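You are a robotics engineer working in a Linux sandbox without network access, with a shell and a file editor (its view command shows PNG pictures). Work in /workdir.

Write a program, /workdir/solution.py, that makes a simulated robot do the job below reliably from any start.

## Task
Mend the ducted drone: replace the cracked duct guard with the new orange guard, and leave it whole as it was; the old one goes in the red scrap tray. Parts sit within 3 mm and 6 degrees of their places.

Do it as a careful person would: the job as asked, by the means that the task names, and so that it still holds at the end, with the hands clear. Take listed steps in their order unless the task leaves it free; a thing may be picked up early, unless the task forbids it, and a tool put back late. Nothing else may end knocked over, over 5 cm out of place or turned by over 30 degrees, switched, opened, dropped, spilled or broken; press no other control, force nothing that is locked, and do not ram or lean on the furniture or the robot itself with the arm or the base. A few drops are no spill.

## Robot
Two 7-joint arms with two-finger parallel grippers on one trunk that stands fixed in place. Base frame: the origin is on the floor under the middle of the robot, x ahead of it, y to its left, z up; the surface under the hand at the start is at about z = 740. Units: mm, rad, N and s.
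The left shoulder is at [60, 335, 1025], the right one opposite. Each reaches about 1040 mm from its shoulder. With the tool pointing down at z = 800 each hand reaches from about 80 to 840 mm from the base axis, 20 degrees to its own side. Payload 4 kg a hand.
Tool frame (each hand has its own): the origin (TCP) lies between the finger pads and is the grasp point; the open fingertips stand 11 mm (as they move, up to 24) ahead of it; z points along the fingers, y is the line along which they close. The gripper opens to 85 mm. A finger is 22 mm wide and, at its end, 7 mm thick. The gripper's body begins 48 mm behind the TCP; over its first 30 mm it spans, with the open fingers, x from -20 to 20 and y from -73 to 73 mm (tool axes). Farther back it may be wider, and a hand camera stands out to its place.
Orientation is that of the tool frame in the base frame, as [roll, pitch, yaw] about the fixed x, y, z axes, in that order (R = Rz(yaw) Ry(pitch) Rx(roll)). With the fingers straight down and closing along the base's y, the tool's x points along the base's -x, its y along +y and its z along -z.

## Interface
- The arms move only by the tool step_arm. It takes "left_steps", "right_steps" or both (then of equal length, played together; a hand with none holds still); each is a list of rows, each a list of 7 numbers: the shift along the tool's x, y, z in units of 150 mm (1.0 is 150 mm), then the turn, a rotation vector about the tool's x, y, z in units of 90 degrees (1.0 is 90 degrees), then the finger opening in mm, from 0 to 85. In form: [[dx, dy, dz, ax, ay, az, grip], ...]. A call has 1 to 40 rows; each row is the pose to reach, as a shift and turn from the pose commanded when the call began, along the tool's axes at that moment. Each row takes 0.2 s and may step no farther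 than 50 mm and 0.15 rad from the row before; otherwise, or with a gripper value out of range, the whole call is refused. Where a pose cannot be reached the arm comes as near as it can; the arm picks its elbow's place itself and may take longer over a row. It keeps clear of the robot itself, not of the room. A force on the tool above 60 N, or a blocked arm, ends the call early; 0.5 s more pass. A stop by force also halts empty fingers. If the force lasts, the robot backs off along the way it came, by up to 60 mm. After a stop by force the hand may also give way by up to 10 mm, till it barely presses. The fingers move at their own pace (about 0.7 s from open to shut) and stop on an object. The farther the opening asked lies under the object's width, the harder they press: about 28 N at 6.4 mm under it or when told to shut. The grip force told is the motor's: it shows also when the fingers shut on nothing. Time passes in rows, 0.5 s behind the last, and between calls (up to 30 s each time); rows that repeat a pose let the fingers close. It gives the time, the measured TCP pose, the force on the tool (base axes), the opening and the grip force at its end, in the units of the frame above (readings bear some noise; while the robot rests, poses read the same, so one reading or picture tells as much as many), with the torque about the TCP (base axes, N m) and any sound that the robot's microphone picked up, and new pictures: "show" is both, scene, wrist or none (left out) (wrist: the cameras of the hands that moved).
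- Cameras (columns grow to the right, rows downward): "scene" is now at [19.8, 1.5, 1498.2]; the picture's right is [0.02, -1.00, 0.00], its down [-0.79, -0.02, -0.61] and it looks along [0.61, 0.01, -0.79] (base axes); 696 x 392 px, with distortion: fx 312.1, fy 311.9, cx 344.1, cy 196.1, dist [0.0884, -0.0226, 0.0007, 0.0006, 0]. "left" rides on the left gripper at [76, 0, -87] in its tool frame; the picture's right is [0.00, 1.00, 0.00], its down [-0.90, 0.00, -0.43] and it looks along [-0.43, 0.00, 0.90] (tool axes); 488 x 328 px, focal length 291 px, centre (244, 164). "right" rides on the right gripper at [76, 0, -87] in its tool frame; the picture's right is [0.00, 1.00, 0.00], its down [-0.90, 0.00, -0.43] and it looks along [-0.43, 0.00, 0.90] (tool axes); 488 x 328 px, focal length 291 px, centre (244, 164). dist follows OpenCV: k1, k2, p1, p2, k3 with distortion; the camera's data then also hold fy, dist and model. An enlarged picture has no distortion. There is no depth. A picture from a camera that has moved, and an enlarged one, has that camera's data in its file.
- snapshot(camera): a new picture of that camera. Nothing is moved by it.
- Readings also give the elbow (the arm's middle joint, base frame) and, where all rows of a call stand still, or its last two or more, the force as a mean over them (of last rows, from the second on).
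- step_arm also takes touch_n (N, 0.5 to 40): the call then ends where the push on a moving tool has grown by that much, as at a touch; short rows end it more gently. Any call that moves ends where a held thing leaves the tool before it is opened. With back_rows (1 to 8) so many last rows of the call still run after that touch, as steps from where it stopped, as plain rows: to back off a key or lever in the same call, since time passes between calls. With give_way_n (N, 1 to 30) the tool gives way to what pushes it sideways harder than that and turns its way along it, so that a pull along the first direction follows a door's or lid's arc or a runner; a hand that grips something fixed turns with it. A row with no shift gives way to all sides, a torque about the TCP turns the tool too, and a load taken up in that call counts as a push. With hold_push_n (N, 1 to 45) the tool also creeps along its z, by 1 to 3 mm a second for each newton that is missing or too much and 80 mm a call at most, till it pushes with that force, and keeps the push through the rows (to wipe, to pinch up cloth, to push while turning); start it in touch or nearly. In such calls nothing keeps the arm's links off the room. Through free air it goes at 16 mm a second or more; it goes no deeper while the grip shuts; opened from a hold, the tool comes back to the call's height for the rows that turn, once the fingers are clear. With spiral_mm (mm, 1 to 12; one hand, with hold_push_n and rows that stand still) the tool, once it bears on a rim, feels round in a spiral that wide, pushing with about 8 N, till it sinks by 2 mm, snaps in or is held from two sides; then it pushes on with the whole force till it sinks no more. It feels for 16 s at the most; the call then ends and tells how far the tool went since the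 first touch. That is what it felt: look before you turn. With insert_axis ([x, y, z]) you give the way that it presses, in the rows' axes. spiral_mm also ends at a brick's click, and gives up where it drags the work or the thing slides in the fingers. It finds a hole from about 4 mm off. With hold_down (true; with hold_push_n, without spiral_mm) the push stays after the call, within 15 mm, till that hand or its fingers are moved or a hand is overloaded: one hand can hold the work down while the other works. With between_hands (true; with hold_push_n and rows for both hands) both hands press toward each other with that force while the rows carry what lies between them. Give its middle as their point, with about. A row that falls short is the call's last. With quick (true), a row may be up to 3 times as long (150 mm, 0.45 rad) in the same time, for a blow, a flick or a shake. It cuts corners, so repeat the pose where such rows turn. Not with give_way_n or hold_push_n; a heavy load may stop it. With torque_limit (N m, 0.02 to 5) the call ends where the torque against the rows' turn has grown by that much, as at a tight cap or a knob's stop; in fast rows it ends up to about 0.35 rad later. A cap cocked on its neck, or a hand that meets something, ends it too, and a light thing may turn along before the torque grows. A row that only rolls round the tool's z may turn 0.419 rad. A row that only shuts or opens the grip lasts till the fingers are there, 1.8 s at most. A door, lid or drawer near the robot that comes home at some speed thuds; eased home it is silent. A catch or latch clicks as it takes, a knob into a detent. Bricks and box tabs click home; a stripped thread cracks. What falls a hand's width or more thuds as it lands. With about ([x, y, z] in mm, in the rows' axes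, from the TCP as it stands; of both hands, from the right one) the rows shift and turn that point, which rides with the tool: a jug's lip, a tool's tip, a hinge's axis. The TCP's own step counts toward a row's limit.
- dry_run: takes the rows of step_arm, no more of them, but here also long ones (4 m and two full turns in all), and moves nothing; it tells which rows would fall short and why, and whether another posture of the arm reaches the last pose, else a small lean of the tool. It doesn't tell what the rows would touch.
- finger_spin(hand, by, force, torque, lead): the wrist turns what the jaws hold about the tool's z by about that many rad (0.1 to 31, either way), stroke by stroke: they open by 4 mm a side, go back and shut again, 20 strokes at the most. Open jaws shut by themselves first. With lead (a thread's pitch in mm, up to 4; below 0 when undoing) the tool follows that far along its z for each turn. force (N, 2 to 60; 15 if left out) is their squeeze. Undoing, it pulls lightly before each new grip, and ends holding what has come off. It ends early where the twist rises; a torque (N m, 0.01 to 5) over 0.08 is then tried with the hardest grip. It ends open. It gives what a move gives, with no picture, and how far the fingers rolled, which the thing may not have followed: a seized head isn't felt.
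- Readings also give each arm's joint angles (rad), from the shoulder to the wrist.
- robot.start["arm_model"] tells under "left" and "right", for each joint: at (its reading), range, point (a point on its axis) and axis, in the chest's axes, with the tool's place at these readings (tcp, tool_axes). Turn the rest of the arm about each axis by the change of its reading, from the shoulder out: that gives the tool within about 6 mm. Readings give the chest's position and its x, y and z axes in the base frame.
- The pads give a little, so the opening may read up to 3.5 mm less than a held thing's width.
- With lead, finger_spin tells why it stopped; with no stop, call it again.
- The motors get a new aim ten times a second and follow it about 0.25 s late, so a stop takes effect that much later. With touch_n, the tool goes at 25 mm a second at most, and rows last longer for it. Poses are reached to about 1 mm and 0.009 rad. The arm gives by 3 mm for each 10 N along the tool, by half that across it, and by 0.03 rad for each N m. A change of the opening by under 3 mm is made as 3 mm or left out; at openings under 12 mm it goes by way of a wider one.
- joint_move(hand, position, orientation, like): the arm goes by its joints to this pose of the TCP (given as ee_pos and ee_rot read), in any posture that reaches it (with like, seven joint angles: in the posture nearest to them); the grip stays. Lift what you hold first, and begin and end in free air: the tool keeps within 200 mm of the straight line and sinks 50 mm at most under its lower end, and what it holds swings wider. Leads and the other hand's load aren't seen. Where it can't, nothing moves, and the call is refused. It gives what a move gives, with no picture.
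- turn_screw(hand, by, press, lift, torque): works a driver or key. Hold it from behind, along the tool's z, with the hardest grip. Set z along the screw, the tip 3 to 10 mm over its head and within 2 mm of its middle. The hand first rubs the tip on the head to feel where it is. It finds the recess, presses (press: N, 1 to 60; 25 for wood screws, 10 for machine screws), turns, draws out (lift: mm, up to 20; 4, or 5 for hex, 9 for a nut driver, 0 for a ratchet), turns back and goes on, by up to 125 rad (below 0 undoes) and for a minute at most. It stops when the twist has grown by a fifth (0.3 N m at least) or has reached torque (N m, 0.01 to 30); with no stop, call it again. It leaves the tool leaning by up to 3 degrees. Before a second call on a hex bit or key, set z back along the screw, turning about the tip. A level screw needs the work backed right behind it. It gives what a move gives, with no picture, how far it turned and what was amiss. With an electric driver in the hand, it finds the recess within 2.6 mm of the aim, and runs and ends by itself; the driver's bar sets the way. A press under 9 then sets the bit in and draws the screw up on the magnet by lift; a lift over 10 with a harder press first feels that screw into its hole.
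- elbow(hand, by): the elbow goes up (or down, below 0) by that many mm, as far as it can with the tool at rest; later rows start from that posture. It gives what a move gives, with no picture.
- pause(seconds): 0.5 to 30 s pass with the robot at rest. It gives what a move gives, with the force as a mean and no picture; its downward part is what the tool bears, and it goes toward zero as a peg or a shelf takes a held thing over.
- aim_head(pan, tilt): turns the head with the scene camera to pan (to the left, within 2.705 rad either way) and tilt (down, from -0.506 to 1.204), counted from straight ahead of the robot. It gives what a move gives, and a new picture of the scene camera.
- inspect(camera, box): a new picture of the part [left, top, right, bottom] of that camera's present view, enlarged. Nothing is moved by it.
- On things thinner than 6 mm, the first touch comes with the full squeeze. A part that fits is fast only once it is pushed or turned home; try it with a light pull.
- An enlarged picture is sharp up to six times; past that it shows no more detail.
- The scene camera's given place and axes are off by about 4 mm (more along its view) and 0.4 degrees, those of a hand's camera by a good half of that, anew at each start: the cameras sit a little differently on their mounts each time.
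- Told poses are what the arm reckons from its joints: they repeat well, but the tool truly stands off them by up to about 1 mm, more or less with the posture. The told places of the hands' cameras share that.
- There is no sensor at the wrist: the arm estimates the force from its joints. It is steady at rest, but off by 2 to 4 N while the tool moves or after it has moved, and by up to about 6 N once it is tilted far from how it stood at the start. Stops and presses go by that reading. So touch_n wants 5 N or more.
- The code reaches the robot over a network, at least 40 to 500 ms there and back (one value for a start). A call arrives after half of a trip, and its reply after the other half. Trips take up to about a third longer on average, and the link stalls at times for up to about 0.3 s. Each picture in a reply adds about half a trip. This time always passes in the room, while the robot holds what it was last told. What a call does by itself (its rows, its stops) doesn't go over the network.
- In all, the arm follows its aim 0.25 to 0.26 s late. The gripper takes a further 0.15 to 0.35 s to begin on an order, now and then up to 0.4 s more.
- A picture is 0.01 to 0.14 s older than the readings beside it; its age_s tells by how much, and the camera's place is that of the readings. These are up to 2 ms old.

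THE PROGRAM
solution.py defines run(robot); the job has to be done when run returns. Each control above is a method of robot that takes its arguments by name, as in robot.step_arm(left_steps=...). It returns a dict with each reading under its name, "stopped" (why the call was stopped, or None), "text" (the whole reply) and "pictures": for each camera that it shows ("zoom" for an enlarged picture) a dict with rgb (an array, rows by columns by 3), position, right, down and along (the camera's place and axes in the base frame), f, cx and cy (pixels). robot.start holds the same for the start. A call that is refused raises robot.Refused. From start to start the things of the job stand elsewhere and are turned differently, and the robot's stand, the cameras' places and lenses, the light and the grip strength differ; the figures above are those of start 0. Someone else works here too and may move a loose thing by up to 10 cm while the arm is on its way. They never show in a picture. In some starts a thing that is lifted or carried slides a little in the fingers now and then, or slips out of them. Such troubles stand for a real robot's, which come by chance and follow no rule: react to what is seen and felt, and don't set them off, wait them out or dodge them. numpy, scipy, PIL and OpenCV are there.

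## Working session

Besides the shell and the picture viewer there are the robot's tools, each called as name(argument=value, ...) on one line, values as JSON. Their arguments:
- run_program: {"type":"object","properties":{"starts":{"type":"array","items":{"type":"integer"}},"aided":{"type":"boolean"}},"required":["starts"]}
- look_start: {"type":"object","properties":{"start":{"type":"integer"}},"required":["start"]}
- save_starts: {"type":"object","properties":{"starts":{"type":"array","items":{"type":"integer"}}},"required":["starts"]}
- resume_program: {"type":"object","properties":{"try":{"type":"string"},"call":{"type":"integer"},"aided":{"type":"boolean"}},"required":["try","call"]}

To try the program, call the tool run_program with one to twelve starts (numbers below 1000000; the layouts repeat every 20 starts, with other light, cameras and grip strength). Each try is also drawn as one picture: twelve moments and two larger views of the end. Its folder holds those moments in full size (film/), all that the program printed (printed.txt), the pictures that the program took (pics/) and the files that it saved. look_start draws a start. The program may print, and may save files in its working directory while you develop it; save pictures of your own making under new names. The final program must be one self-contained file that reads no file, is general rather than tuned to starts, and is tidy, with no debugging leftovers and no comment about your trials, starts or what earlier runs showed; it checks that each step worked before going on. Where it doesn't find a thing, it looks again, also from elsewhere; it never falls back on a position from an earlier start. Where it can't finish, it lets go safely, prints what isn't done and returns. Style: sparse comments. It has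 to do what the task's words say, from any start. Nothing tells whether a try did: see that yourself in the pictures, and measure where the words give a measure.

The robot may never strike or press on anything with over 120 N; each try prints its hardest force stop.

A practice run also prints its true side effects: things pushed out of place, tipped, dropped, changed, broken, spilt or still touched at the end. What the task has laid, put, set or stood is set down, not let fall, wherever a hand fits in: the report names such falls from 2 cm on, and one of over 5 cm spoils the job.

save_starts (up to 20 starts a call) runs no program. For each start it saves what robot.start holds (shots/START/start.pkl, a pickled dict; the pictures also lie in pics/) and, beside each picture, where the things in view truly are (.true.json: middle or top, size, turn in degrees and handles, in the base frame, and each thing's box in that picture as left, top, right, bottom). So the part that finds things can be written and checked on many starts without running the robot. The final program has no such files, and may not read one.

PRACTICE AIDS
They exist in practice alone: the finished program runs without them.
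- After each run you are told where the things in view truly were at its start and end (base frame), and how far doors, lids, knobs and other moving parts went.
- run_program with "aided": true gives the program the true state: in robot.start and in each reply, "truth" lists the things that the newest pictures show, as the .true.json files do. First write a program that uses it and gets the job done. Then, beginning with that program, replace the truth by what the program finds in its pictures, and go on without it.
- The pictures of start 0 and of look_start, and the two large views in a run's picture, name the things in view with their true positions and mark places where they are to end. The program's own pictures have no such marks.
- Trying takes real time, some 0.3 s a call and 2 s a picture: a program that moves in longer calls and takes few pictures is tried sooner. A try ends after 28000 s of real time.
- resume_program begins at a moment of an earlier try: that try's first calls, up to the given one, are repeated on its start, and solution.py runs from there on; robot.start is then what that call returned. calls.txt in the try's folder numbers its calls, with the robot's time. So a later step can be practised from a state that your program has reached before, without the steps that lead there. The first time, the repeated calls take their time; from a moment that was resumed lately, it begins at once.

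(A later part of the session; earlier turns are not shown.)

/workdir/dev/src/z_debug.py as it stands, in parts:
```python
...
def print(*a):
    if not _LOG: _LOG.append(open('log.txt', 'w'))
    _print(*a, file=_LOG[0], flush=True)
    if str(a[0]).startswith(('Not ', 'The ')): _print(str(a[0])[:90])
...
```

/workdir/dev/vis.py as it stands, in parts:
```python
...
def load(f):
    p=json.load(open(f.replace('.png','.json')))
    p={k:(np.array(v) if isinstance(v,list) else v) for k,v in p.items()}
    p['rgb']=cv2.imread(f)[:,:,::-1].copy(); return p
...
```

```bash
cd /workdir && sed -n 135,200p runs/029_start76/log.txt | cut -c1-220; cat runs/029_start76/printed.txt | tail -20
```

```text
   m43 @104 white propeller+0 q=0.89 [424.09, 68.3, 739.62, 29.96, 0.18] step=[-0.45, 0.2, -0.1, 0.18, 0.02, 0.01] TRUE [425.0, 61.0] z=740.0 yaw=-90.0 tilt=0 (0.3s)
== pick right cracked guard
#105 t=168.1 step_ l rows=4 p=[421.8, 68.6, 930.6] F=[1.3, -1.2, 0.5] op=26.4 gf=0.1 el=[208.0, 253.0, 1411.0] j7=2.368 
#106 t=170.6 joint l rows=0 p=[399.4, 380.8, 999.8] F=[1.9, -2.2, 2.4] op=26.4 gf=0.0 el=[117.0, 343.0, 1442.0] j7=2.78 
#107 t=174.2 step_ r rows=15 p=[622.7, 42.4, 846.1] F=[-0.8, -0.4, 0.6] op=38.4 gf=0.0 el=[383.0, -149.0, 1224.0] j7=2.499 
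   m44 @108 drone+1 q=0.62 [669.03, 41.14, 781.15, -0.1, 0.16] step=[-0.28, -0.27, 0.6, 0.15, -0.07, -0.08] TRUE [670.0, 40.0] z=748.0 yaw=-90.0 tilt=0 (0.2s)
   m45 @108 cracked guard+0 q=0.64 [669.08, 41.17, 781.12, -0.09, 0.16] step=[0.05, 0.04, -0.04, -0.01, -0.01, 0.01] TRUE [670.0, 41.0] z=781.0 yaw=-90.0 tilt=0 (0.1s)
#109 t=175.6 step_ r rows=1 p=[623.0, 42.0, 832.1] F=[0.0, -0.7, 1.3] op=38.4 gf=0.1 el=[385.0, -148.0, 1220.0] j7=2.491 
#110 t=176.4 step_ r rows=1 p=[622.9, 41.7, 831.6] F=[-0.1, -0.6, 0.4] op=38.4 gf=0.1 el=[386.0, -149.0, 1220.0] j7=2.491 
#111 t=177.2 step_ r rows=1 p=[623.0, 41.8, 831.7] F=[-0.2, -0.6, 0.4] op=38.4 gf=0.0 el=[386.0, -149.0, 1220.0] j7=2.491 
#112 t=178.0 step_ r rows=1 p=[623.0, 41.8, 831.7] F=[-0.2, -0.6, 0.5] op=38.4 gf=0.1 el=[386.0, -149.0, 1220.0] j7=2.491 
#113 t=178.8 step_ r rows=1 p=[624.0, 40.5, 831.7] F=[-1.2, -1.6, 0.9] op=38.4 gf=0.0 el=[386.0, -149.0, 1220.0] j7=2.492 
#114 t=180.4 step_ r rows=5 p=[624.2, 40.9, 812.2] F=[-0.5, -0.2, 0.5] op=38.4 gf=0.1 el=[390.0, -147.0, 1212.0] j7=2.489 
#115 t=181.2 step_ r rows=1 p=[624.3, 41.0, 812.7] F=[-0.6, -0.2, 0.6] op=38.4 gf=0.0 el=[390.0, -147.0, 1212.0] j7=2.489 
#116 t=183.7 step_ r rows=6 p=[624.4, 41.4, 812.8] F=[-1.3, -0.6, 0.0] op=25.2 gf=36.7 el=[389.0, -145.0, 1211.0] j7=2.487 
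#117 t=186.7 step_ r rows=12 p=[623.9, 41.1, 819.8] F=[-0.2, -1.1, -2.2] op=25.2 gf=36.8 el=[388.0, -146.0, 1213.0] j7=2.487 
#118 t=188.1 step_ r rows=4 p=[623.9, 41.1, 834.8] F=[-1.2, -1.9, -1.3] op=25.2 gf=36.8 el=[386.0, -147.0, 1219.0] j7=2.489 
== scrap right cracked guard
#119 t=192.3 step_ r rows=18 p=[642.2, -214.6, 830.1] F=[-0.1, -0.7, -0.2] op=25.2 gf=37.3 el=[383.0, -302.0, 1293.0] j7=2.819 
   m46 @120 cracked guard+0 q=0.68 [687.03, -215.43, 799.39, -0.44, 0.58] step=[-0.02, -0.13, -0.6, -0.11, -0.35, 0.41] TRUE [688.0, -216.0] z=798.0 yaw=-90.0 tilt=0 (0.3s)
   m47 @120 scrap tray+0 q=0.98 [674.82, -208.87, 747.65, -0.18, 0.06] step=[-11.86, 6.67, -0.35, -0.0, 0.06, -0.25] TRUE [675.0, -210.0] z=748.0 yaw=-90.0 tilt=0 (0.3s)
#121 t=193.9 step_ r rows=1 p=[629.9, -208.4, 829.3] F=[-1.2, -1.1, -1.8] op=25.2 gf=37.4 el=[379.0, -300.0, 1298.0] j7=2.81 
   m48 @122 cracked guard+0 q=0.69 [674.67, -209.02, 798.16, 0.02, 0.18] step=[-0.22, -0.15, 0.0, 0.01, 0.03, 0.01] TRUE [675.0, -209.0] z=796.0 yaw=-90.0 tilt=1 (0.2s)
   m49 @122 scrap tray+0 q=0.97 [675.49, -209.01, 747.56, -0.14, 0.07] step=[0.67, -0.13, -0.08, 0.0, 0.07, 0.04] TRUE [675.0, -210.0] z=748.0 yaw=-90.0 tilt=0 (0.3s)
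== set_down right 
#123 t=195.8 step_ r rows=3 p=[631.0, -208.9, 786.8] F=[-0.9, -1.1, 0.0] op=25.2 gf=37.0 el=[395.0, -298.0, 1278.0] j7=2.796 
#124 t=197.4 step_ r rows=5 p=[631.2, -208.1, 783.5] F=[0.3, -0.4, 3.3] op=25.2 gf=37.1 el=[395.0, -299.0, 1278.0] j7=2.796 
#125 t=200.4 step_ r rows=5 p=[631.0, -208.2, 783.5] F=[-1.7, -0.8, 0.2] op=37.9 gf=0.0 el=[395.0, -299.0, 1277.0] j7=2.798 
#126 t=201.6 step_ r rows=3 p=[630.4, -208.0, 816.2] F=[-1.8, -0.6, -1.3] op=37.9 gf=0.1 el=[383.0, -303.0, 1293.0] j7=2.8 
   m50 @127 cracked guard+0 q=0.73 [675.68, -208.42, 752.3, -0.01, 0.09] step=[-0.51, 0.06, -0.37, 0.04, -0.08, -0.09] TRUE [677.0, -209.0] z=752.0 yaw=-90.0 tilt=0 (0.2s)
== pick left orange guard
#128 t=203.2 step_ r rows=3 p=[630.1, -208.4, 930.6] F=[0.0, 1.0, -1.9] op=37.9 gf=0.0 el=[349.0, -308.0, 1330.0] j7=2.815 
#129 t=205.9 joint r rows=0 p=[399.5, -380.1, 1000.5] F=[0.5, 0.3, -1.1] op=37.9 gf=0.0 el=[115.0, -347.0, 1442.0] j7=2.751 
#130 t=209.5 step_ l rows=15 p=[540.4, 298.8, 814.0] F=[-0.2, -1.3, 1.7] op=38.4 gf=0.1 el=[327.0, 341.0, 1350.0] j7=2.782 
   m51 @131 orange guard+0 q=0.84 [576.34, 307.79, 747.59, 10.49, 0.16] step=[-7.37, 1.99, -0.41, -0.08, 0.13, -0.33] TRUE [577.0, 307.0] z=748.0 yaw=101.0 tilt=0 (0.3s)
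#132 t=211.0 step_ l rows=2 p=[533.1, 299.7, 798.1] F=[0.4, -2.1, 1.4] op=38.4 gf=0.1 el=[332.0, 341.0, 1345.0] j7=2.78 
#133 t=212.0 step_ l rows=1 p=[532.0, 299.2, 797.9] F=[0.8, -1.8, 1.6] op=38.4 gf=0.1 el=[331.0, 341.0, 1347.0] j7=2.786 
#134 t=213.6 step_ l rows=5 p=[532.4, 299.5, 779.6] F=[1.0, -1.7, 1.0] op=38.4 gf=0.0 el=[342.0, 341.0, 1337.0] j7=2.775 
#135 t=214.4 step_ l rows=1 p=[532.1, 299.6, 779.3] F=[0.9, -1.7, 1.1] op=38.4 gf=0.1 el=[342.0, 341.0, 1337.0] j7=2.775 
#136 t=216.8 step_ l rows=6 p=[532.3, 299.5, 779.5] F=[0.8, -0.9, 1.6] op=25.2 gf=36.3 el=[343.0, 341.0, 1336.0] j7=2.777 
== fit left orange guard
#137 t=221.4 step_ l rows=19 p=[624.6, 40.7, 842.7] F=[2.4, -1.2, -0.4] op=25.2 gf=36.9 el=[380.0, 202.0, 1267.0] j7=2.587 
   m52 @138 orange guard+0 q=0.20 [668.25, 40.72, 808.61, -0.2, 1.32] step=[1.51, 0.04, 3.31, -0.46, -1.26, -0.03] TRUE [669.0, 40.0] z=799.0 yaw=90.0 tilt=1 (0.2s)
   m53 @138 orange guard+0 q=0.80 [668.02, 40.36, 801.34, -0.16, 1.2] step=[1.62, -0.08, 10.06, 0.74, -0.61, -0.08] TRUE [669.0, 40.0] z=799.0 yaw=90.0 tilt=1 (1.3s)
   m54 @138 drone+0 q=0.60 [683.06, 26.15, 780.03, -5.13, 0.37] step=[14.05, -14.97, -1.12, 0.14, 0.35, -5.03] TRUE [684.0, 26.0] z=748.0 yaw=-95.0 tilt=0 (0.2s)
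#139 t=223.8 step_ l rows=1 p=[640.7, 29.4, 850.8] F=[1.9, -2.8, 0.0] op=25.2 gf=36.9 el=[392.0, 189.0, 1242.0] j7=2.667 
   m55 @140 orange guard+0 q=0.77 [683.75, 26.3, 809.04, -4.96, 0.39] step=[-0.36, -0.15, -0.21, 0.02, -0.11, -0.03] TRUE [685.0, 26.0] z=809.0 yaw=85.0 tilt=0 (0.2s)
   m56 @140 drone+0 q=0.64 [683.13, 26.19, 780.09, -5.17, 0.09] step=[0.06, 0.05, 0.06, -0.06, 0.07, -0.05] TRUE [684.0, 26.0] z=748.0 yaw=-95.0 tilt=0 (0.2s)
#141 t=225.1 step_ l rows=1 p=[640.6, 30.1, 837.2] F=[2.5, -2.2, 1.0] op=25.2 gf=37.0 el=[394.0, 190.0, 1239.0] j7=2.663 
#142 t=225.9 step_ l rows=1 p=[640.2, 30.0, 837.3] F=[3.5, -1.8, 0.6] op=25.2 gf=37.4 el=[394.0, 192.0, 1241.0] j7=2.674 
#143 t=229.3 step_ l rows=14 p=[639.7, 29.7, 824.3] F=[2.2, -2.1, 1.9] op=25.2 gf=36.5 el=[396.0, 191.0, 1236.0] j7=2.67 
   m57 @144 orange guard+0 q=0.79 [682.99, 26.07, 782.46, -5.46, 0.29] step=[-0.24, 0.3, 0.09, 0.05, 0.09, 0.04] TRUE [683.0, 26.0] z=783.0 yaw=85.0 tilt=0 (0.2s)
#145 t=231.7 step_ l rows=7 p=[640.0, 29.7, 822.2] F=[2.4, -1.7, 4.4] op=25.2 gf=36.6 el=[397.0, 190.0, 1234.0] j7=2.669 
#146 t=233.7 step_ l rows=5 p=[640.0, 29.8, 820.9] F=[2.6, -1.9, 1.7] op=38.4 gf=0.1 el=[397.0, 190.0, 1234.0] j7=2.669 
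#147 t=234.9 step_ l rows=3 p=[639.7, 30.0, 855.3] F=[-0.8, -2.0, -0.1] op=38.4 gf=0.1 el=[391.0, 193.0, 1246.0] j7=2.672 
== unseated 
== view_from_above left drone 
#148 t=236.4 step_ l rows=2 p=[670.2, 26.0, 903.9] F=[1.0, -2.3, 1.8] op=85.2 gf=0.0 el=[376.0, 193.0, 1266.0] j7=2.574 
   m58 @149 drone+1 q=0.79 [683.13, 25.96, 780.27, -5.4, 0.12] step=[0.02, -0.24, 0.18, -0.07, 0.09, -0.23] TRUE [684.0, 26.0] z=748.0 yaw=-95.0 tilt=0 (0.4s)
   m59 @149 drone+0 q=0.65 [683.19, 26.03, 780.38, -5.37, 0.12] step=[0.05, 0.08, 0.11, -0.04, -0.04, 0.03] TRUE [684.0, 26.0] z=748.0 yaw=-95.0 tilt=0 (0.1s)
   m60 @149 orange guard+0 q=0.84 [683.11, 25.94, 780.27, -5.41, 0.14] step=[-0.02, -0.02, 0.0, -0.01, 0.03, -0.01] TRUE [684.0, 25.0] z=781.0 yaw=85.0 tilt=0 (0.2s)
== pick left white propeller
#150 t=240.4 step_ l rows=12 p=[420.5, 69.1, 797.9] F=[-0.7, -1.8, 1.2] op=25.9 gf=0.1 el=[261.0, 193.0, 1368.0] j7=2.185 
   m61 @151 white propeller+0 q=0.92 [424.21, 68.09, 739.73, 29.99, 0.19] step=[-0.0, -0.24, 0.11, 0.19, -0.01, 0.03] TRUE [425.0, 61.0] z=740.0 yaw=-90.0 tilt=0 (0.6s)
#152 t=241.7 step_ l rows=1 p=[421.0, 68.2, 783.2] F=[0.1, -1.6, 1.4] op=25.9 gf=0.0 el=[269.0, 185.0, 1360.0] j7=2.169 
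#153 t=242.9 step_ l rows=3 p=[420.9, 68.5, 772.1] F=[0.0, -2.3, 1.3] op=25.9 gf=0.1 el=[274.0, 178.0, 1354.0] j7=2.157 
```

```bash
cd /workdir && python - <<'E'
import pickle
R=pickle.load(open('runs/029_start76/rec.pkl','rb'))
for r in R[42:56]:
    print(r['n'],[(x['name'],x['centre'],x['yaw']) for x in r['truth'] if 'centre' in x and 'drone' in x['name']])
E
ls runs/029_start76/film; grep -n "" runs/029_start76/calls.txt | sed -n 118,140p | cut -c1-150; cat dev/drops.py
```

```text
43 [('ducted drone', [670.0, 40.0, 778.0], -90.0)]
44 [('ducted drone', [670.0, 40.0, 778.0], -90.0), ('drone leaflet', [1006.0, 26.0, 873.0], -93.0)]
45 [('ducted drone', [670.0, 40.0, 778.0], -90.0), ('drone leaflet', [1006.0, 26.0, 873.0], -93.0)]
46 [('ducted drone', [670.0, 40.0, 778.0], -90.0), ('drone leaflet', [1006.0, 26.0, 873.0], -93.0)]
47 [('ducted drone', [670.0, 40.0, 778.0], -90.0), ('drone leaflet', [1006.0, 26.0, 873.0], -93.0)]
48 [('ducted drone', [670.0, 40.0, 778.0], -90.0), ('drone leaflet', [1006.0, 26.0, 873.0], -93.0)]
49 [('ducted drone', [670.0, 40.0, 778.0], -90.0), ('drone leaflet', [1006.0, 26.0, 873.0], -93.0)]
50 [('ducted drone', [670.0, 40.0, 778.0], -90.0), ('drone leaflet', [1006.0, 26.0, 873.0], -93.0)]
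51 [('ducted drone', [670.0, 40.0, 778.0], -90.0)]
52 [('ducted drone', [684.0, 26.0, 778.0], -95.0), ('drone leaflet', [1006.0, 26.0, 873.0], -93.0)]
53 [('ducted drone', [684.0, 26.0, 778.0], -95.0), ('drone leaflet', [1006.0, 26.0, 873.0], -93.0)]
54 [('ducted drone', [684.0, 26.0, 778.0], -95.0), ('drone leaflet', [1006.0, 26.0, 873.0], -93.0)]
55 [('ducted drone', [684.0, 26.0, 778.0], -95.0), ('drone leaflet', [1006.0, 26.0, 873.0], -93.0)]
56 [('ducted drone', [684.0, 26.0, 778.0], -95.0), ('drone leaflet', [1006.0, 26.0, 873.0], -93.0)]
00_0s.png
01_22s.png
02_48s.png
03_71s.png
04_95s.png
05_120s.png
06_145s.png
07_184s.png
08_229s.png
09_285s.png
10_355s.png
11_417s.png
118:118 188.1 s step_arm
119:119 192.3 s step_arm
120:120 192.4 s inspect
121:121 193.9 s step_arm
122:122 194.0 s inspect
123:123 195.8 s step_arm
124:124 197.4 s step_arm
125:125 200.4 s step_arm
126:126 201.6 s step_arm
127:127 201.7 s inspect
128:128 203.2 s step_arm
129:129 205.9 s joint_move
130:130 209.5 s step_arm
131:131 209.6 s inspect
132:132 211.0 s step_arm
133:133 212.0 s step_arm
134:134 213.6 s step_arm
135:135 214.4 s step_arm
136:136 216.8 s step_arm
137:137 221.4 s step_arm
138:138 221.5 s inspect
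139:139 223.8 s step_arm
140:140 223.9 s inspect
import sys,re,glob
for f in sorted(glob.glob('runs/%s_*/log.txt'%sys.argv[1])):
    print('---',f.split('/')[1])
    L=open(f).read().split('\n'); last=None
    for i,l in enumerate(L):
        if l.startswith('DROP'): print(' ',l)
        elif l.startswith('Once more') and 'as drop' not in l: print('     !',l[14:90])
        elif l.startswith('== recover'):
            t=eval(l[l.index('['):]); t=sorted({(tuple(int(v) for v in c),int(y),int(k)) for c,z,y,k in t})
            t=[x for x in t if x[2]>0 or x[0][2] not in (803,)] or t
            if t!=last: print('     ',t)
            last=t
```

```bash
cd /workdir && ls runs | sed 's/_.*//' | sort | uniq -c | tail -15; python - <<'E'
import pickle,glob,numpy as np
for f in sorted(glob.glob('runs/02[0-9]_*/rec.pkl')):
    try: R=pickle.load(open(f,'rb'))
    except Exception as e: continue
    for i,r in enumerate(R):
        if 'q' not in r: continue
        if tuple(r['sigma'])==(5,0.6,5,1.5,15,30) and r['q']>0.5 and (np.abs(r['step'][:3]).max()>2.5 or np.abs(r['step'][3:]).max()>3):
            if i+1<len(R) and tuple(R[i+1]['sigma'])==tuple(r['sigma']) and R[i+1]['bodies'][0][0]==r['bodies'][0][0] and np.allclose(R[i+1]['bodies'][0][1],r['bodies'][0][1]): continue
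            print(f.split('/')[1],r['n'],r['bodies'][0][0],round(r['q'],2),np.round(r['step'],1))
E
```

```text
     12 015
      2 016
      2 017
     12 018
      1 019
      8 020
     12 021
      4 022
      1 023
      2 024
      4 025
      2 026
      4 027
      6 028
     12 029
020_start43 30 canopy 0.61 [-1.4  0.3  2.3 -0.6  6.2 -1.4]
021_start15 59 white propeller 0.73 [ 0.   0.4  0.4  0.4 -0.3 14.1]
021_start17 30 green propeller 0.81 [-0.7 -0.5  0.8  0.5  0.1  9.7]
021_start17 38 white propeller 0.72 [-0.4 -0.2  0.9  0.   4.4 -0. ]
021_start18 27 white propeller 0.75 [-0.1  0.1  0.  -0.3  0.2 11.4]
021_start18 41 white propeller 0.74 [-0.7 -0.   0.4 -0.1  0.  15. ]
021_start18 63 white propeller 0.77 [ -0.   -0.3  -1.1   0.2   0.7 -21.5]
021_start18 77 green propeller 0.68 [  0.2   0.1  -0.1   0.2   0.1 -21.3]
021_start20 40 white propeller 0.72 [-0.4 -0.2  0.5 -0.4  0.4 11. ]
021_start20 44 cracked guard 0.69 [ 0.3  0.6  3.1 -0.   0.8 -0. ]
021_start20 76 white propeller 0.72 [ -0.2   0.    0.4   0.7  -0.  -13.8]
021_start22 26 canopy 0.77 [-1.8 -0.2  2.5 -0.2  0.1 -0.2]
021_start23 63 green propeller 0.77 [  0.7  -0.1  -1.2  -0.4  -0.1 -13.6]
021_start5 58 green propeller 0.71 [  0.8  -0.1  -1.2  -2.2  -0.3 -17.3]
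025_start45 78 canopy 0.55 [-1.   0.2  5.2 -1.3  3.7 -0.6]
025_start45 99 canopy 0.76 [ 0.6 -1.2 -1.1  4.9  0.7  1.3]
025_start45 316 canopy 0.61 [  1.1   2.8  -1.3  -1.9  -0.5 -20.4]
026_start43 116 green propeller 0.66 [-0.2 -0.1 -0.4  1.2  2.5  3.4]
026_start43 125 green propeller 0.6 [-1.5 -0.4  0.5  0.  -1.2 -5.4]
026_start43 157 green propeller 0.67 [ 0.2 -0.2 -0.5  0.5  0.6  5.9]
026_start43 186 green propeller 0.7 [-0.9 -0.7 -0.4  0.9  1.7  8. ]
027_start43 33 green propeller 0.58 [-1.1 -0.2  0.2 -0.2  0.4 -4.8]
027_start43 39 green propeller 0.67 [ 0.7  0.1 -1.5  0.  -3.  -2.1]
027_start43 69 green propeller 0.59 [-0.5 -0.7  0.4  0.  -0.4  5.4]
027_start43 103 green propeller 0.66 [-1.5 -0.3 -0.4  0.9  1.7  8.4]
027_start45 54 canopy 0.55 [ 2.   0.6 -5.7 -3.8 -2.4  1.6]
027_start45 94 canopy 0.63 [-1.2  1.2  2.8 -0.5  1.1 -0.7]
028_start60 22 canopy 0.73 [-1.   0.6  2.5  0.1 -0.5 -0.5]
028_start61 129 green propeller 0.52 [ 0.2  0.  -0.5 -0.3 -3.8 -0.4]
028_start61 134 green propeller 0.58 [-0.8 -0.2  0.5 -1.   3.7 -0.2]
028_start65 39 green propeller 0.77 [ 0.5 -0.3  2.7  0.3  0.4  0.1]
029_start66 27 white propeller 0.75 [-0.1  0.1  1.3  0.2  0.5 19. ]
029_start70 63 green propeller 0.7 [  1.8  -0.   -1.   -1.   -0.3 -17.4]
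029_start72 46 cracked guard 0.64 [ 0.3 -0.3  4.8  0.   1.2 -0.1]
029_start73 58 green propeller 0.71 [ 0.2  0.8 -1.  -0.3  0.2 19.6]
029_start76 53 orange guard 0.8 [ 1.6 -0.1 10.1  0.7 -0.6 -0.1]
029_start76 68 green propeller 0.7 [  1.7   0.2   0.2  -2.4  -0.2 -15.2]
```

```bash
cd /workdir && cp solution.py /tmp/sol_debug_v7.py && cat > solution.py <<'E'
import numpy as np
from scipy.spatial.transform import Rotation as R
def run(robot):
    s=robot.start
    def P(o):
        T=np.eye(4); T[:3,:3]=R.from_euler('xyz',o['left_ee_rot']).as_matrix(); T[:3,3]=o['left_ee_pos']; return T
    def show(o,tag):
        o2=robot.snapshot(camera='left')
        print(tag,o['time'],o['left_ee_pos'],[(x['name'],x['centre'],x['foot_top_z'],x['yaw'],x['tilt']) for x in o2['truth'] if 'centre' in x and ('ducted' in x['name'] or 'orange' in x['name'])])
    T=P(s); show(s,'start')
    def go(T,G,n):
        rows=[]
        d=np.linalg.inv(T)@G; rv=R.from_matrix(d[:3,:3]).as_rotvec()
        for k in range(1,n+1): rows.append([*(d[:3,3]*k/n/150),*(rv*k/n/(np.pi/2)),10.0])
        o=robot.step_arm(left_steps=np.array(rows).tolist()); return o
    G=T.copy(); G[2,3]=871.5; show(go(T,G,4),'up'); T=G
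    G=T.copy(); G[:3,:3]=R.from_euler('z',-10.5,degrees=True).as_matrix()@T[:3,:3]; G[:2,3]=(578,170); show(go(T,G,6),'half'); T=G
    G=T.copy(); G[:2,3]=(624.6,40.7); show(go(T,G,6),'over'); T=G
    G=T.copy(); G[2,3]=842.7; show(go(T,G,2),'down'); T=G
E
```

```text
(no output)
```

resume_program(try="029_start76", call=136, aided=true)

```text
start 76: the program ran to its end; ended at 224 s after 9 calls; force stops 0; side effects: d guard is still touched; picture: runs/030_start76/film.png
truly, at the start (base frame, mm): orange guard middle [577.0, 307.0, 760.0], turned 101.0 degrees; green propeller middle [715.0, -12.0, 803.0], turned -90.0 degrees; white propeller middle [715.0, 78.0, 803.0], turned -90.0 degrees; green propeller middle [625.0, 78.0, 803.0], turned -90.0 degrees; white propeller middle [625.0, -12.0, 803.0], turned -90.0 degrees; blue camera canopy middle [670.0, 40.0, 815.0], turned -90.0 degrees; cracked duct guard middle [670.0, 40.0, 793.0], turned -90.0 degrees; red scrap tray top [675.0, -210.0, 752.0], turned -90.0 degrees; red scrap tray middle [675.0, -210.0, 759.0], turned -90.0 degrees; ducted drone middle [670.0, 40.0, 778.0], turned -90.0 degrees; beige repair board middle [705.0, 40.0, 744.0], turned -90.0 degrees
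truly, at the end (base frame, mm): orange guard middle [669.0, 40.0, 814.0], turned 90.0 degrees; green propeller middle [495.0, -89.0, 748.0], turned -90.0 degrees; white propeller middle [425.0, 61.0, 748.0], turned -90.0 degrees; green propeller middle [495.0, 131.0, 748.0], turned -90.0 degrees; white propeller middle [496.0, -9.0, 748.0], turned -90.0 degrees; blue camera canopy middle [496.0, 68.0, 754.0], turned -90.0 degrees; cracked duct guard middle [677.0, -209.0, 764.0], turned -90.0 degrees; red scrap tray top [675.0, -210.0, 752.0], turned -90.0 degrees; ducted drone middle [686.0, 25.0, 778.0], turned -96.0 degrees; beige repair board middle [705.0, 40.0, 744.0], turned -90.0 degrees; red scrap tray middle [675.0, -210.0, 759.0], turned -90.0 degrees; drone leaflet middle [1006.0, 26.0, 873.0], turned -93.0 degrees
start 216.8 [532.4, 299.6, 779.5] [('orange guard', [577.0, 307.0, 760.0], [748.0, 773.0], 100.0, 0), ('ducted drone', [670.0, 40.0, 778.0], [748.0, 808.0], -90.0, 0)]
up 218.4 [531.2, 299.8, 871.4] [('orange guard', [571.0, 307.0, 830.0], [794.0, 867.0], 100.0, 18), ('ducted drone', [670.0, 40.0, 778.0], [748.0, 808.0], -90.0, 0)]
half 220.3 [577.9, 169.7, 871.2] [('orange guard', [617.0, 169.0, 830.0], [793.0, 867.0], 90.0, 18), ('ducted drone', [670.0, 40.0, 778.0], [748.0, 808.0], -90.0, 0)]
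over 222.3 [623.9, 46.4, 872.0] [('orange guard', [663.0, 48.0, 831.0], [792.0, 870.0], 91.0, 18), ('ducted drone', [686.0, 25.0, 778.0], [748.0, 808.0], -96.0, 0)]
down 223.4 [624.4, 40.4, 844.0] [('orange guard', [669.0, 40.0, 814.0], [800.0, 828.0], 90.0, 1), ('ducted drone', [686.0, 25.0, 778.0], [748.0, 808.0], -96.0, 0)]
```

```bash
cd /workdir && cp /tmp/sol_debug_v7.py solution.py; for f in runs/0{1,2}[0-9]_*/log.txt; do if ! grep -q "^DROP" $f; then grep -n -B3 "left the tool" $f | grep "#" | cut -c1-110 | sed "s|^|$(echo $f | cut -d/ -f2) |"; grep "slipped" $f | head -3 | grep "Once"; fi; done 2>/dev/null | head -90
```

```text
018_start15 117:#81 t=153.0 step_ r rows=12 p=[435.1, 24.6, 797.3] F=[1.2, 1.3, 1.7] op=0.0 gf=26.2 el=[316.0, -173.0, 131
018_start17 399-#288 t=595.7 step_ l rows=22 p=[335.8, 379.5, 841.7] F=[-1.5, 1.1, -0.2] op=25.5 gf=26.9 el=[176.0, 455.0,
018_start17 400-#289 t=596.9 elbow l rows=0 p=[335.9, 379.5, 841.9] F=[-2.5, 0.7, -1.3] op=25.5 gf=27.2 el=[177.0, 432.0, 
018_start17 402:#291 t=603.6 step_ l rows=23 p=[583.6, 37.9, 871.4] F=[-0.5, 1.0, -1.8] op=10.4 gf=0.0 el=[386.0, 257.0, 1
018_start18 37-#23 t=48.0 step_ r rows=12 p=[569.9, -10.0, 844.1] F=[1.5, -0.4, 1.0] op=29.9 gf=35.7 el=[365.0, -208.0, 12
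018_start18 38-#24 t=49.4 step_ r rows=3 p=[569.0, -10.0, 853.6] F=[1.7, -0.4, 0.8] op=29.9 gf=35.7 el=[362.0, -210.0, 129
018_start18 40:#25 t=52.3 step_ r rows=16 p=[394.9, -76.4, 863.4] F=[0.8, 0.9, 2.0] op=15.2 gf=0.0 el=[256.0, -261.0, 1391
018_start19 80-#56 t=107.8 step_ r rows=12 p=[524.1, 34.1, 834.7] F=[-1.8, -1.2, 0.7] op=12.0 gf=31.8 el=[349.0, -182.0, 1
018_start19 81-#57 t=109.3 step_ r rows=3 p=[524.2, 34.4, 843.8] F=[-1.1, -0.7, 1.0] op=12.0 gf=32.1 el=[346.0, -183.0, 12
018_start19 83:#58 t=112.5 step_ r rows=13 p=[394.6, 29.4, 818.3] F=[-2.2, -1.8, 1.1] op=0.0 gf=25.9 el=[291.0, -177.0, 13
018_start19 183-#132 t=250.6 step_ l rows=1 p=[560.1, 222.8, 778.4] F=[0.0, 0.5, -0.9] op=38.4 gf=0.0 el=[358.0, 289.0, 13
018_start19 184-#133 t=253.5 step_ l rows=6 p=[560.1, 222.8, 778.4] F=[-0.3, -0.5, -0.4] op=25.6 gf=31.7 el=[358.0, 289.0,
018_start19 186:#134 t=256.2 step_ l rows=17 p=[548.3, 140.7, 872.5] F=[-0.4, -0.2, 0.2] op=10.4 gf=0.1 el=[320.0, 275.0, 
018_start20 241-#174 t=338.7 step_ l rows=1 p=[640.4, 190.5, 779.7] F=[0.3, 0.7, -0.2] op=38.5 gf=0.0 el=[397.0, 274.0, 12
018_start20 242-#175 t=341.1 step_ l rows=6 p=[640.0, 190.5, 780.6] F=[-0.9, -1.2, 0.1] op=25.2 gf=25.5 el=[397.0, 273.0, 
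018_start20 244:#176 t=344.4 step_ l rows=17 p=[536.5, 31.8, 873.7] F=[1.4, -0.6, 0.1] op=10.4 gf=0.2 el=[335.0, 225.0, 13
018_start23 194:#142 t=239.8 step_ l rows=19 p=[335.6, 381.7, 855.9] F=[0.7, 1.0, -0.5] op=10.5 gf=0.0 el=[162.0, 462.0, 1
018_start5 169-#123 t=227.6 step_ l rows=25 p=[336.2, 379.6, 843.3] F=[-2.6, 2.0, 0.8] op=25.2 gf=32.5 el=[177.0, 429.0, 
018_start5 171:#125 t=232.9 step_ l rows=25 p=[433.8, 244.8, 872.0] F=[-3.8, 0.1, 1.0] op=10.5 gf=0.1 el=[261.0, 400.0, 1
021_start18 135-#98 t=195.8 step_ r rows=12 p=[525.1, -9.9, 821.4] F=[0.3, 0.4, -0.4] op=25.3 gf=36.0 el=[354.0, -212.0, 1
021_start18 136-#99 t=197.4 step_ r rows=4 p=[525.1, -10.2, 835.2] F=[-0.1, 0.3, 0.2] op=25.3 gf=36.2 el=[350.0, -215.0, 1
021_start18 138:#100 t=199.7 step_ r rows=18 p=[527.4, -104.6, 873.3] F=[1.5, 0.3, 0.2] op=9.2 gf=0.1 el=[325.0, -280.0, 1
Once more, as the cracked guard slipped out of the fingers
021_start19 156-#118 t=228.3 step_ l rows=1 p=[559.9, 222.9, 778.5] F=[1.0, -0.4, 1.3] op=38.4 gf=0.0 el=[358.0, 292.0, 13
021_start19 157-#119 t=231.0 step_ l rows=6 p=[560.0, 223.0, 777.5] F=[0.5, 0.1, 0.1] op=25.6 gf=32.1 el=[359.0, 292.0, 13
021_start19 159:#120 t=233.4 step_ l rows=18 p=[549.0, 145.1, 871.3] F=[-0.6, -1.4, -1.1] op=10.4 gf=0.1 el=[318.0, 273.0,
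Once more, as the orange guard slipped out of the fingers
021_start36 288-#234 t=384.3 step_ l rows=1 p=[493.4, 70.5, 771.4] F=[-0.1, -1.0, -0.3] op=49.6 gf=0.0 el=[358.0, 240.0, 1
021_start36 289-#235 t=386.6 step_ l rows=6 p=[493.3, 70.4, 771.3] F=[1.8, -1.4, -0.9] op=30.1 gf=28.3 el=[356.0, 237.0, 1
021_start36 291:#236 t=389.5 step_ l rows=15 p=[610.0, 50.0, 860.0] F=[1.9, -0.7, 0.2] op=14.9 gf=0.2 el=[384.0, 238.0, 12
Once more, as the canopy slipped out of the fingers
024_start43 204-#166 t=373.3 step_ l rows=4 p=[424.4, 40.0, 771.5] F=[-0.4, -0.6, 2.7] op=13.3 gf=0.0 el=[194.0, 34.0, 129
024_start43 206:#169 t=375.0 step_ l rows=4 p=[424.4, 40.0, 771.6] F=[-0.4, -0.6, 2.7] op=6.1 gf=0.0 el=[194.0, 34.0, 1293
029_start66 160-#120 t=198.3 step_ l rows=1 p=[594.7, 322.3, 779.2] F=[-0.6, -2.0, -0.2] op=38.4 gf=0.1 el=[370.0, 327.0, 
029_start66 161-#121 t=200.7 step_ l rows=6 p=[594.8, 322.4, 779.4] F=[-1.2, -1.6, 1.4] op=25.2 gf=36.4 el=[370.0, 327.0, 
029_start66 163:#122 t=204.6 step_ l rows=20 p=[526.3, 40.4, 872.5] F=[-0.4, -0.1, -0.8] op=10.4 gf=0.1 el=[315.0, 210.0, 
Once more, as the orange guard slipped out of the fingers
029_start72 283-#230 t=353.0 step_ r rows=1 p=[432.0, -83.5, 772.1] F=[-0.8, 0.9, -1.0] op=50.4 gf=0.2 el=[315.0, -218.0, 
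029_start72 284-#231 t=355.4 step_ r rows=6 p=[432.0, -83.4, 772.0] F=[-0.8, 0.9, -1.0] op=29.9 gf=41.0 el=[315.0, -218.0,
029_start72 286:#232 t=356.7 step_ r rows=15 p=[431.6, -83.4, 862.4] F=[-1.0, 1.1, -0.5] op=15.2 gf=0.0 el=[266.0, -249.0,
Once more, as the canopy slipped out of the fingers
```

```bash
cd /workdir && for f in 018_start17 018_start19 018_start20 018_start23 018_start5 021_start18 021_start19 029_start66; do echo "--- $f"; grep -A25 "left the tool" runs/$f/log.txt | grep -E "recover|guard.*TRUE|Once|Not" | cut -c1-230 | head -4; done; python - <<'E'
import glob,json
seen={}
for f in sorted(glob.glob('/workdir/shots/*/pics/*scene*.true.json'))[:60]:
    d=json.load(open(f)); L=d if isinstance(d,list) else d.get('things',d)
    try:
        g={x['name']:x for x in L}
        seen[int(f.split('/')[3])%20]=(g['ducted drone']['centre'][:2],g['orange guard']['centre'][:2],g['orange guard']['yaw'])
    except Exception as e: pass
for k in sorted(seen): print(k,seen[k])
E
```

```text
--- 018_start17
Once more, as the left arm was stopped: stopped in row 21 (left hand): the held thing left the tool; the commanded pose is now the measured one
== recover orange guard [([615.0, 70.0, 805.0], [764.0, 846.0], 0.0, 21)]
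   m120 @297 orange guard+0 q=0.20 [657.88, 77.93, 747.01, 16.86, 0.91] step=[29.67, 40.29, 3.01, -0.71, 0.57, 17.08] TRUE [615.0, 70.0] z=764.0 yaw=0.0 tilt=21 (1.7s)
   m121 @298 orange guard+0 q=0.18 [659.58, 78.62, 745.11, 17.28, 0.66] step=[59.78, -51.14, 1.11, -0.3, 0.58, 17.51] TRUE [615.0, 70.0] z=764.0 yaw=0.0 tilt=21 (1.8s)
--- 018_start19
Once more, as the right arm was stopped: stopped in row 12 (right hand): the held thing left the tool; the commanded pose is now the measured one
== recover green propeller [([615.0, -62.0, 803.0], [795.0, 811.0], -90.0, 0), ([391.0, 27.0, 748.0], [740.0, 756.0], -85.0, 0)]
Once more, as the left arm was stopped: stopped in row 9 (left hand): the held thing left the tool; the commanded pose is now the measured one
== recover orange guard [([583.0, 220.0, 760.0], [748.0, 772.0], 142.0, 0)]
--- 018_start20
Once more, as the left arm was stopped: stopped in row 14 (left hand): the held thing left the tool; the commanded pose is now the measured one
== recover orange guard [([604.0, 94.0, 788.0], [747.0, 829.0], -155.0, 20)]
   m73 @182 orange guard+0 q=0.21 [609.73, 102.74, 742.79, 27.15, 0.85] step=[39.83, 57.4, -1.21, -0.85, 0.06, 17.01] TRUE [604.0, 94.0] z=747.0 yaw=-155.0 tilt=20 (1.9s)
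   m74 @183 orange guard+0 q=0.22 [609.71, 102.64, 743.54, 27.54, 0.44] step=[4.74, -28.65, -0.46, -0.44, 0.01, 17.4] TRUE [604.0, 94.0] z=747.0 yaw=-155.0 tilt=20 (3.4s)
--- 018_start23
Once more, as the left arm was stopped: stopped in row 19 (left hand): the held thing left the tool; the commanded pose is now the measured one
== recover orange guard [([377.0, 383.0, 756.0], [740.0, 772.0], 180.0, 3)]
   m61 @148 orange guard+0 q=0.76 [372.99, 378.43, 738.37, -0.39, 2.42] step=[-7.72, -3.04, -5.63, -0.07, -2.42, -0.33] TRUE [377.0, 383.0] z=740.0 yaw=180.0 tilt=3 (3.2s)
   m62 @150 orange guard+0 q=0.80 [378.13, 382.84, 743.63, -0.07, 2.4] step=[7.73, 7.28, -0.37, -0.04, -2.4, 0.32] TRUE [377.0, 383.0] z=740.0 yaw=180.0 tilt=3 (0.3s)
--- 018_start5
Once more, as the left arm was stopped: stopped in row 10 (left hand): the held thing left the tool; the commanded pose is now the measured one
== recover orange guard [([450.0, 283.0, 752.0], [740.0, 764.0], -89.0, 0)]
   m48 @131 orange guard+0 q=0.80 [449.41, 277.85, 742.27, 0.1, 0.12] step=[-27.58, 32.73, -1.73, -0.08, 0.09, 0.05] TRUE [450.0, 283.0] z=740.0 yaw=-89.0 tilt=0 (1.9s)
   m49 @133 orange guard+0 q=0.10 [451.4, 289.82, 745.63, -2.47, 0.05] step=[3.01, 12.61, 1.63, -0.04, 0.03, -2.57] TRUE [431.0, 229.0] z=740.0 yaw=-88.0 tilt=0 (0.2s)
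--- 021_start18
Once more, as the cracked guard slipped out of the fingers
== recover cracked guard [([570.0, -76.0, 801.0], [750.0, 852.0], -89.0, 30), ([570.0, -76.0, 801.0], [750.0, 852.0], -89.0, 30)]
   m45 @106 cracked guard+0 q=0.64 [570.27, -70.35, 789.45, 0.31, 28.76] step=[-2.16, 28.42, 18.97, 28.75, -0.28, 0.31] TRUE [570.0, -76.0] z=750.0 yaw=-89.0 tilt=30 (6.1s)
   m46 @110 cracked guard+0 q=0.67 [569.97, -70.46, 790.55, 0.36, 29.0] step=[-7.4, -2.11, 20.04, 29.0, -0.17, 0.36] TRUE [570.0, -76.0] z=750.0 yaw=-89.0 tilt=30 (5.2s)
--- 021_start19
Once more, as the orange guard slipped out of the fingers
== recover orange guard [([582.0, 223.0, 760.0], [748.0, 772.0], 143.0, 0), ([582.0, 223.0, 760.0], [748.0, 772.0], 143.0, 0)]
   m46 @126 orange guard+0 q=0.67 [580.24, 224.31, 746.12, -36.45, 0.7] step=[-2.23, 49.67, -22.88, 0.62, 0.33, -36.45] TRUE [582.0, 223.0] z=748.0 yaw=143.0 tilt=0 (6.1s)
   m47 @130 orange guard+0 q=0.76 [580.08, 223.84, 746.07, -36.55, 0.26] step=[7.31, 3.49, -22.93, 0.16, 0.21, -36.55] TRUE [582.0, 223.0] z=748.0 yaw=143.0 tilt=0 (4.5s)
--- 029_start66
Once more, as the orange guard slipped out of the fingers
== recover orange guard [([574.0, 94.0, 800.0], [742.0, 859.0], 118.0, 25), ([574.0, 94.0, 800.0], [742.0, 859.0], 118.0, 25)]
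   m49 @128 orange guard+0 q=0.81 [575.25, 89.67, 789.35, 23.37, 24.84] step=[4.76, 53.99, 19.24, -22.4, 11.03, 23.37] TRUE [574.0, 94.0] z=742.0 yaw=118.0 tilt=25 (6.0s)
   m50 @132 orange guard+0 q=0.93 [575.32, 89.82, 788.36, 23.4, 24.75] step=[0.12, 0.1, -0.99, 0.16, 0.12, 0.0] TRUE [574.0, 94.0] z=742.0 yaw=118.0 tilt=25 (2.8s)
0 ([570.0, -10.0], [664.0, 227.0], -121.0)
1 ([570.0, -10.0], [495.0, 288.0], 154.0)
2 ([670.0, -60.0], [590.0, 238.0], 159.0)
3 ([570.0, 90.0], [465.0, 342.0], -153.0)
4 ([670.0, -60.0], [568.0, 157.0], 136.0)
5 ([670.0, -10.0], [591.0, 230.0], -49.0)
6 ([570.0, 40.0], [591.0, 291.0], 137.0)
7 ([570.0, -10.0], [549.0, 249.0], 139.0)
8 ([570.0, 40.0], [519.0, 364.0], -121.0)
9 ([570.0, -10.0], [597.0, 242.0], -45.0)
10 ([670.0, 90.0], [624.0, 266.0], 77.0)
11 ([620.0, -60.0], [564.0, 201.0], -143.0)
12 ([620.0, -60.0], [598.0, 270.0], 170.0)
13 ([570.0, -10.0], [530.0, 287.0], -112.0)
14 ([570.0, -10.0], [624.0, 287.0], 76.0)
15 ([620.0, -110.0], [603.0, 81.0], -158.0)
16 ([670.0, 40.0], [577.0, 307.0], 101.0)
17 ([620.0, 40.0], [592.0, 240.0], -4.0)
18 ([570.0, -10.0], [508.0, 240.0], -109.0)
19 ([570.0, -10.0], [582.0, 262.0], 152.0)
```

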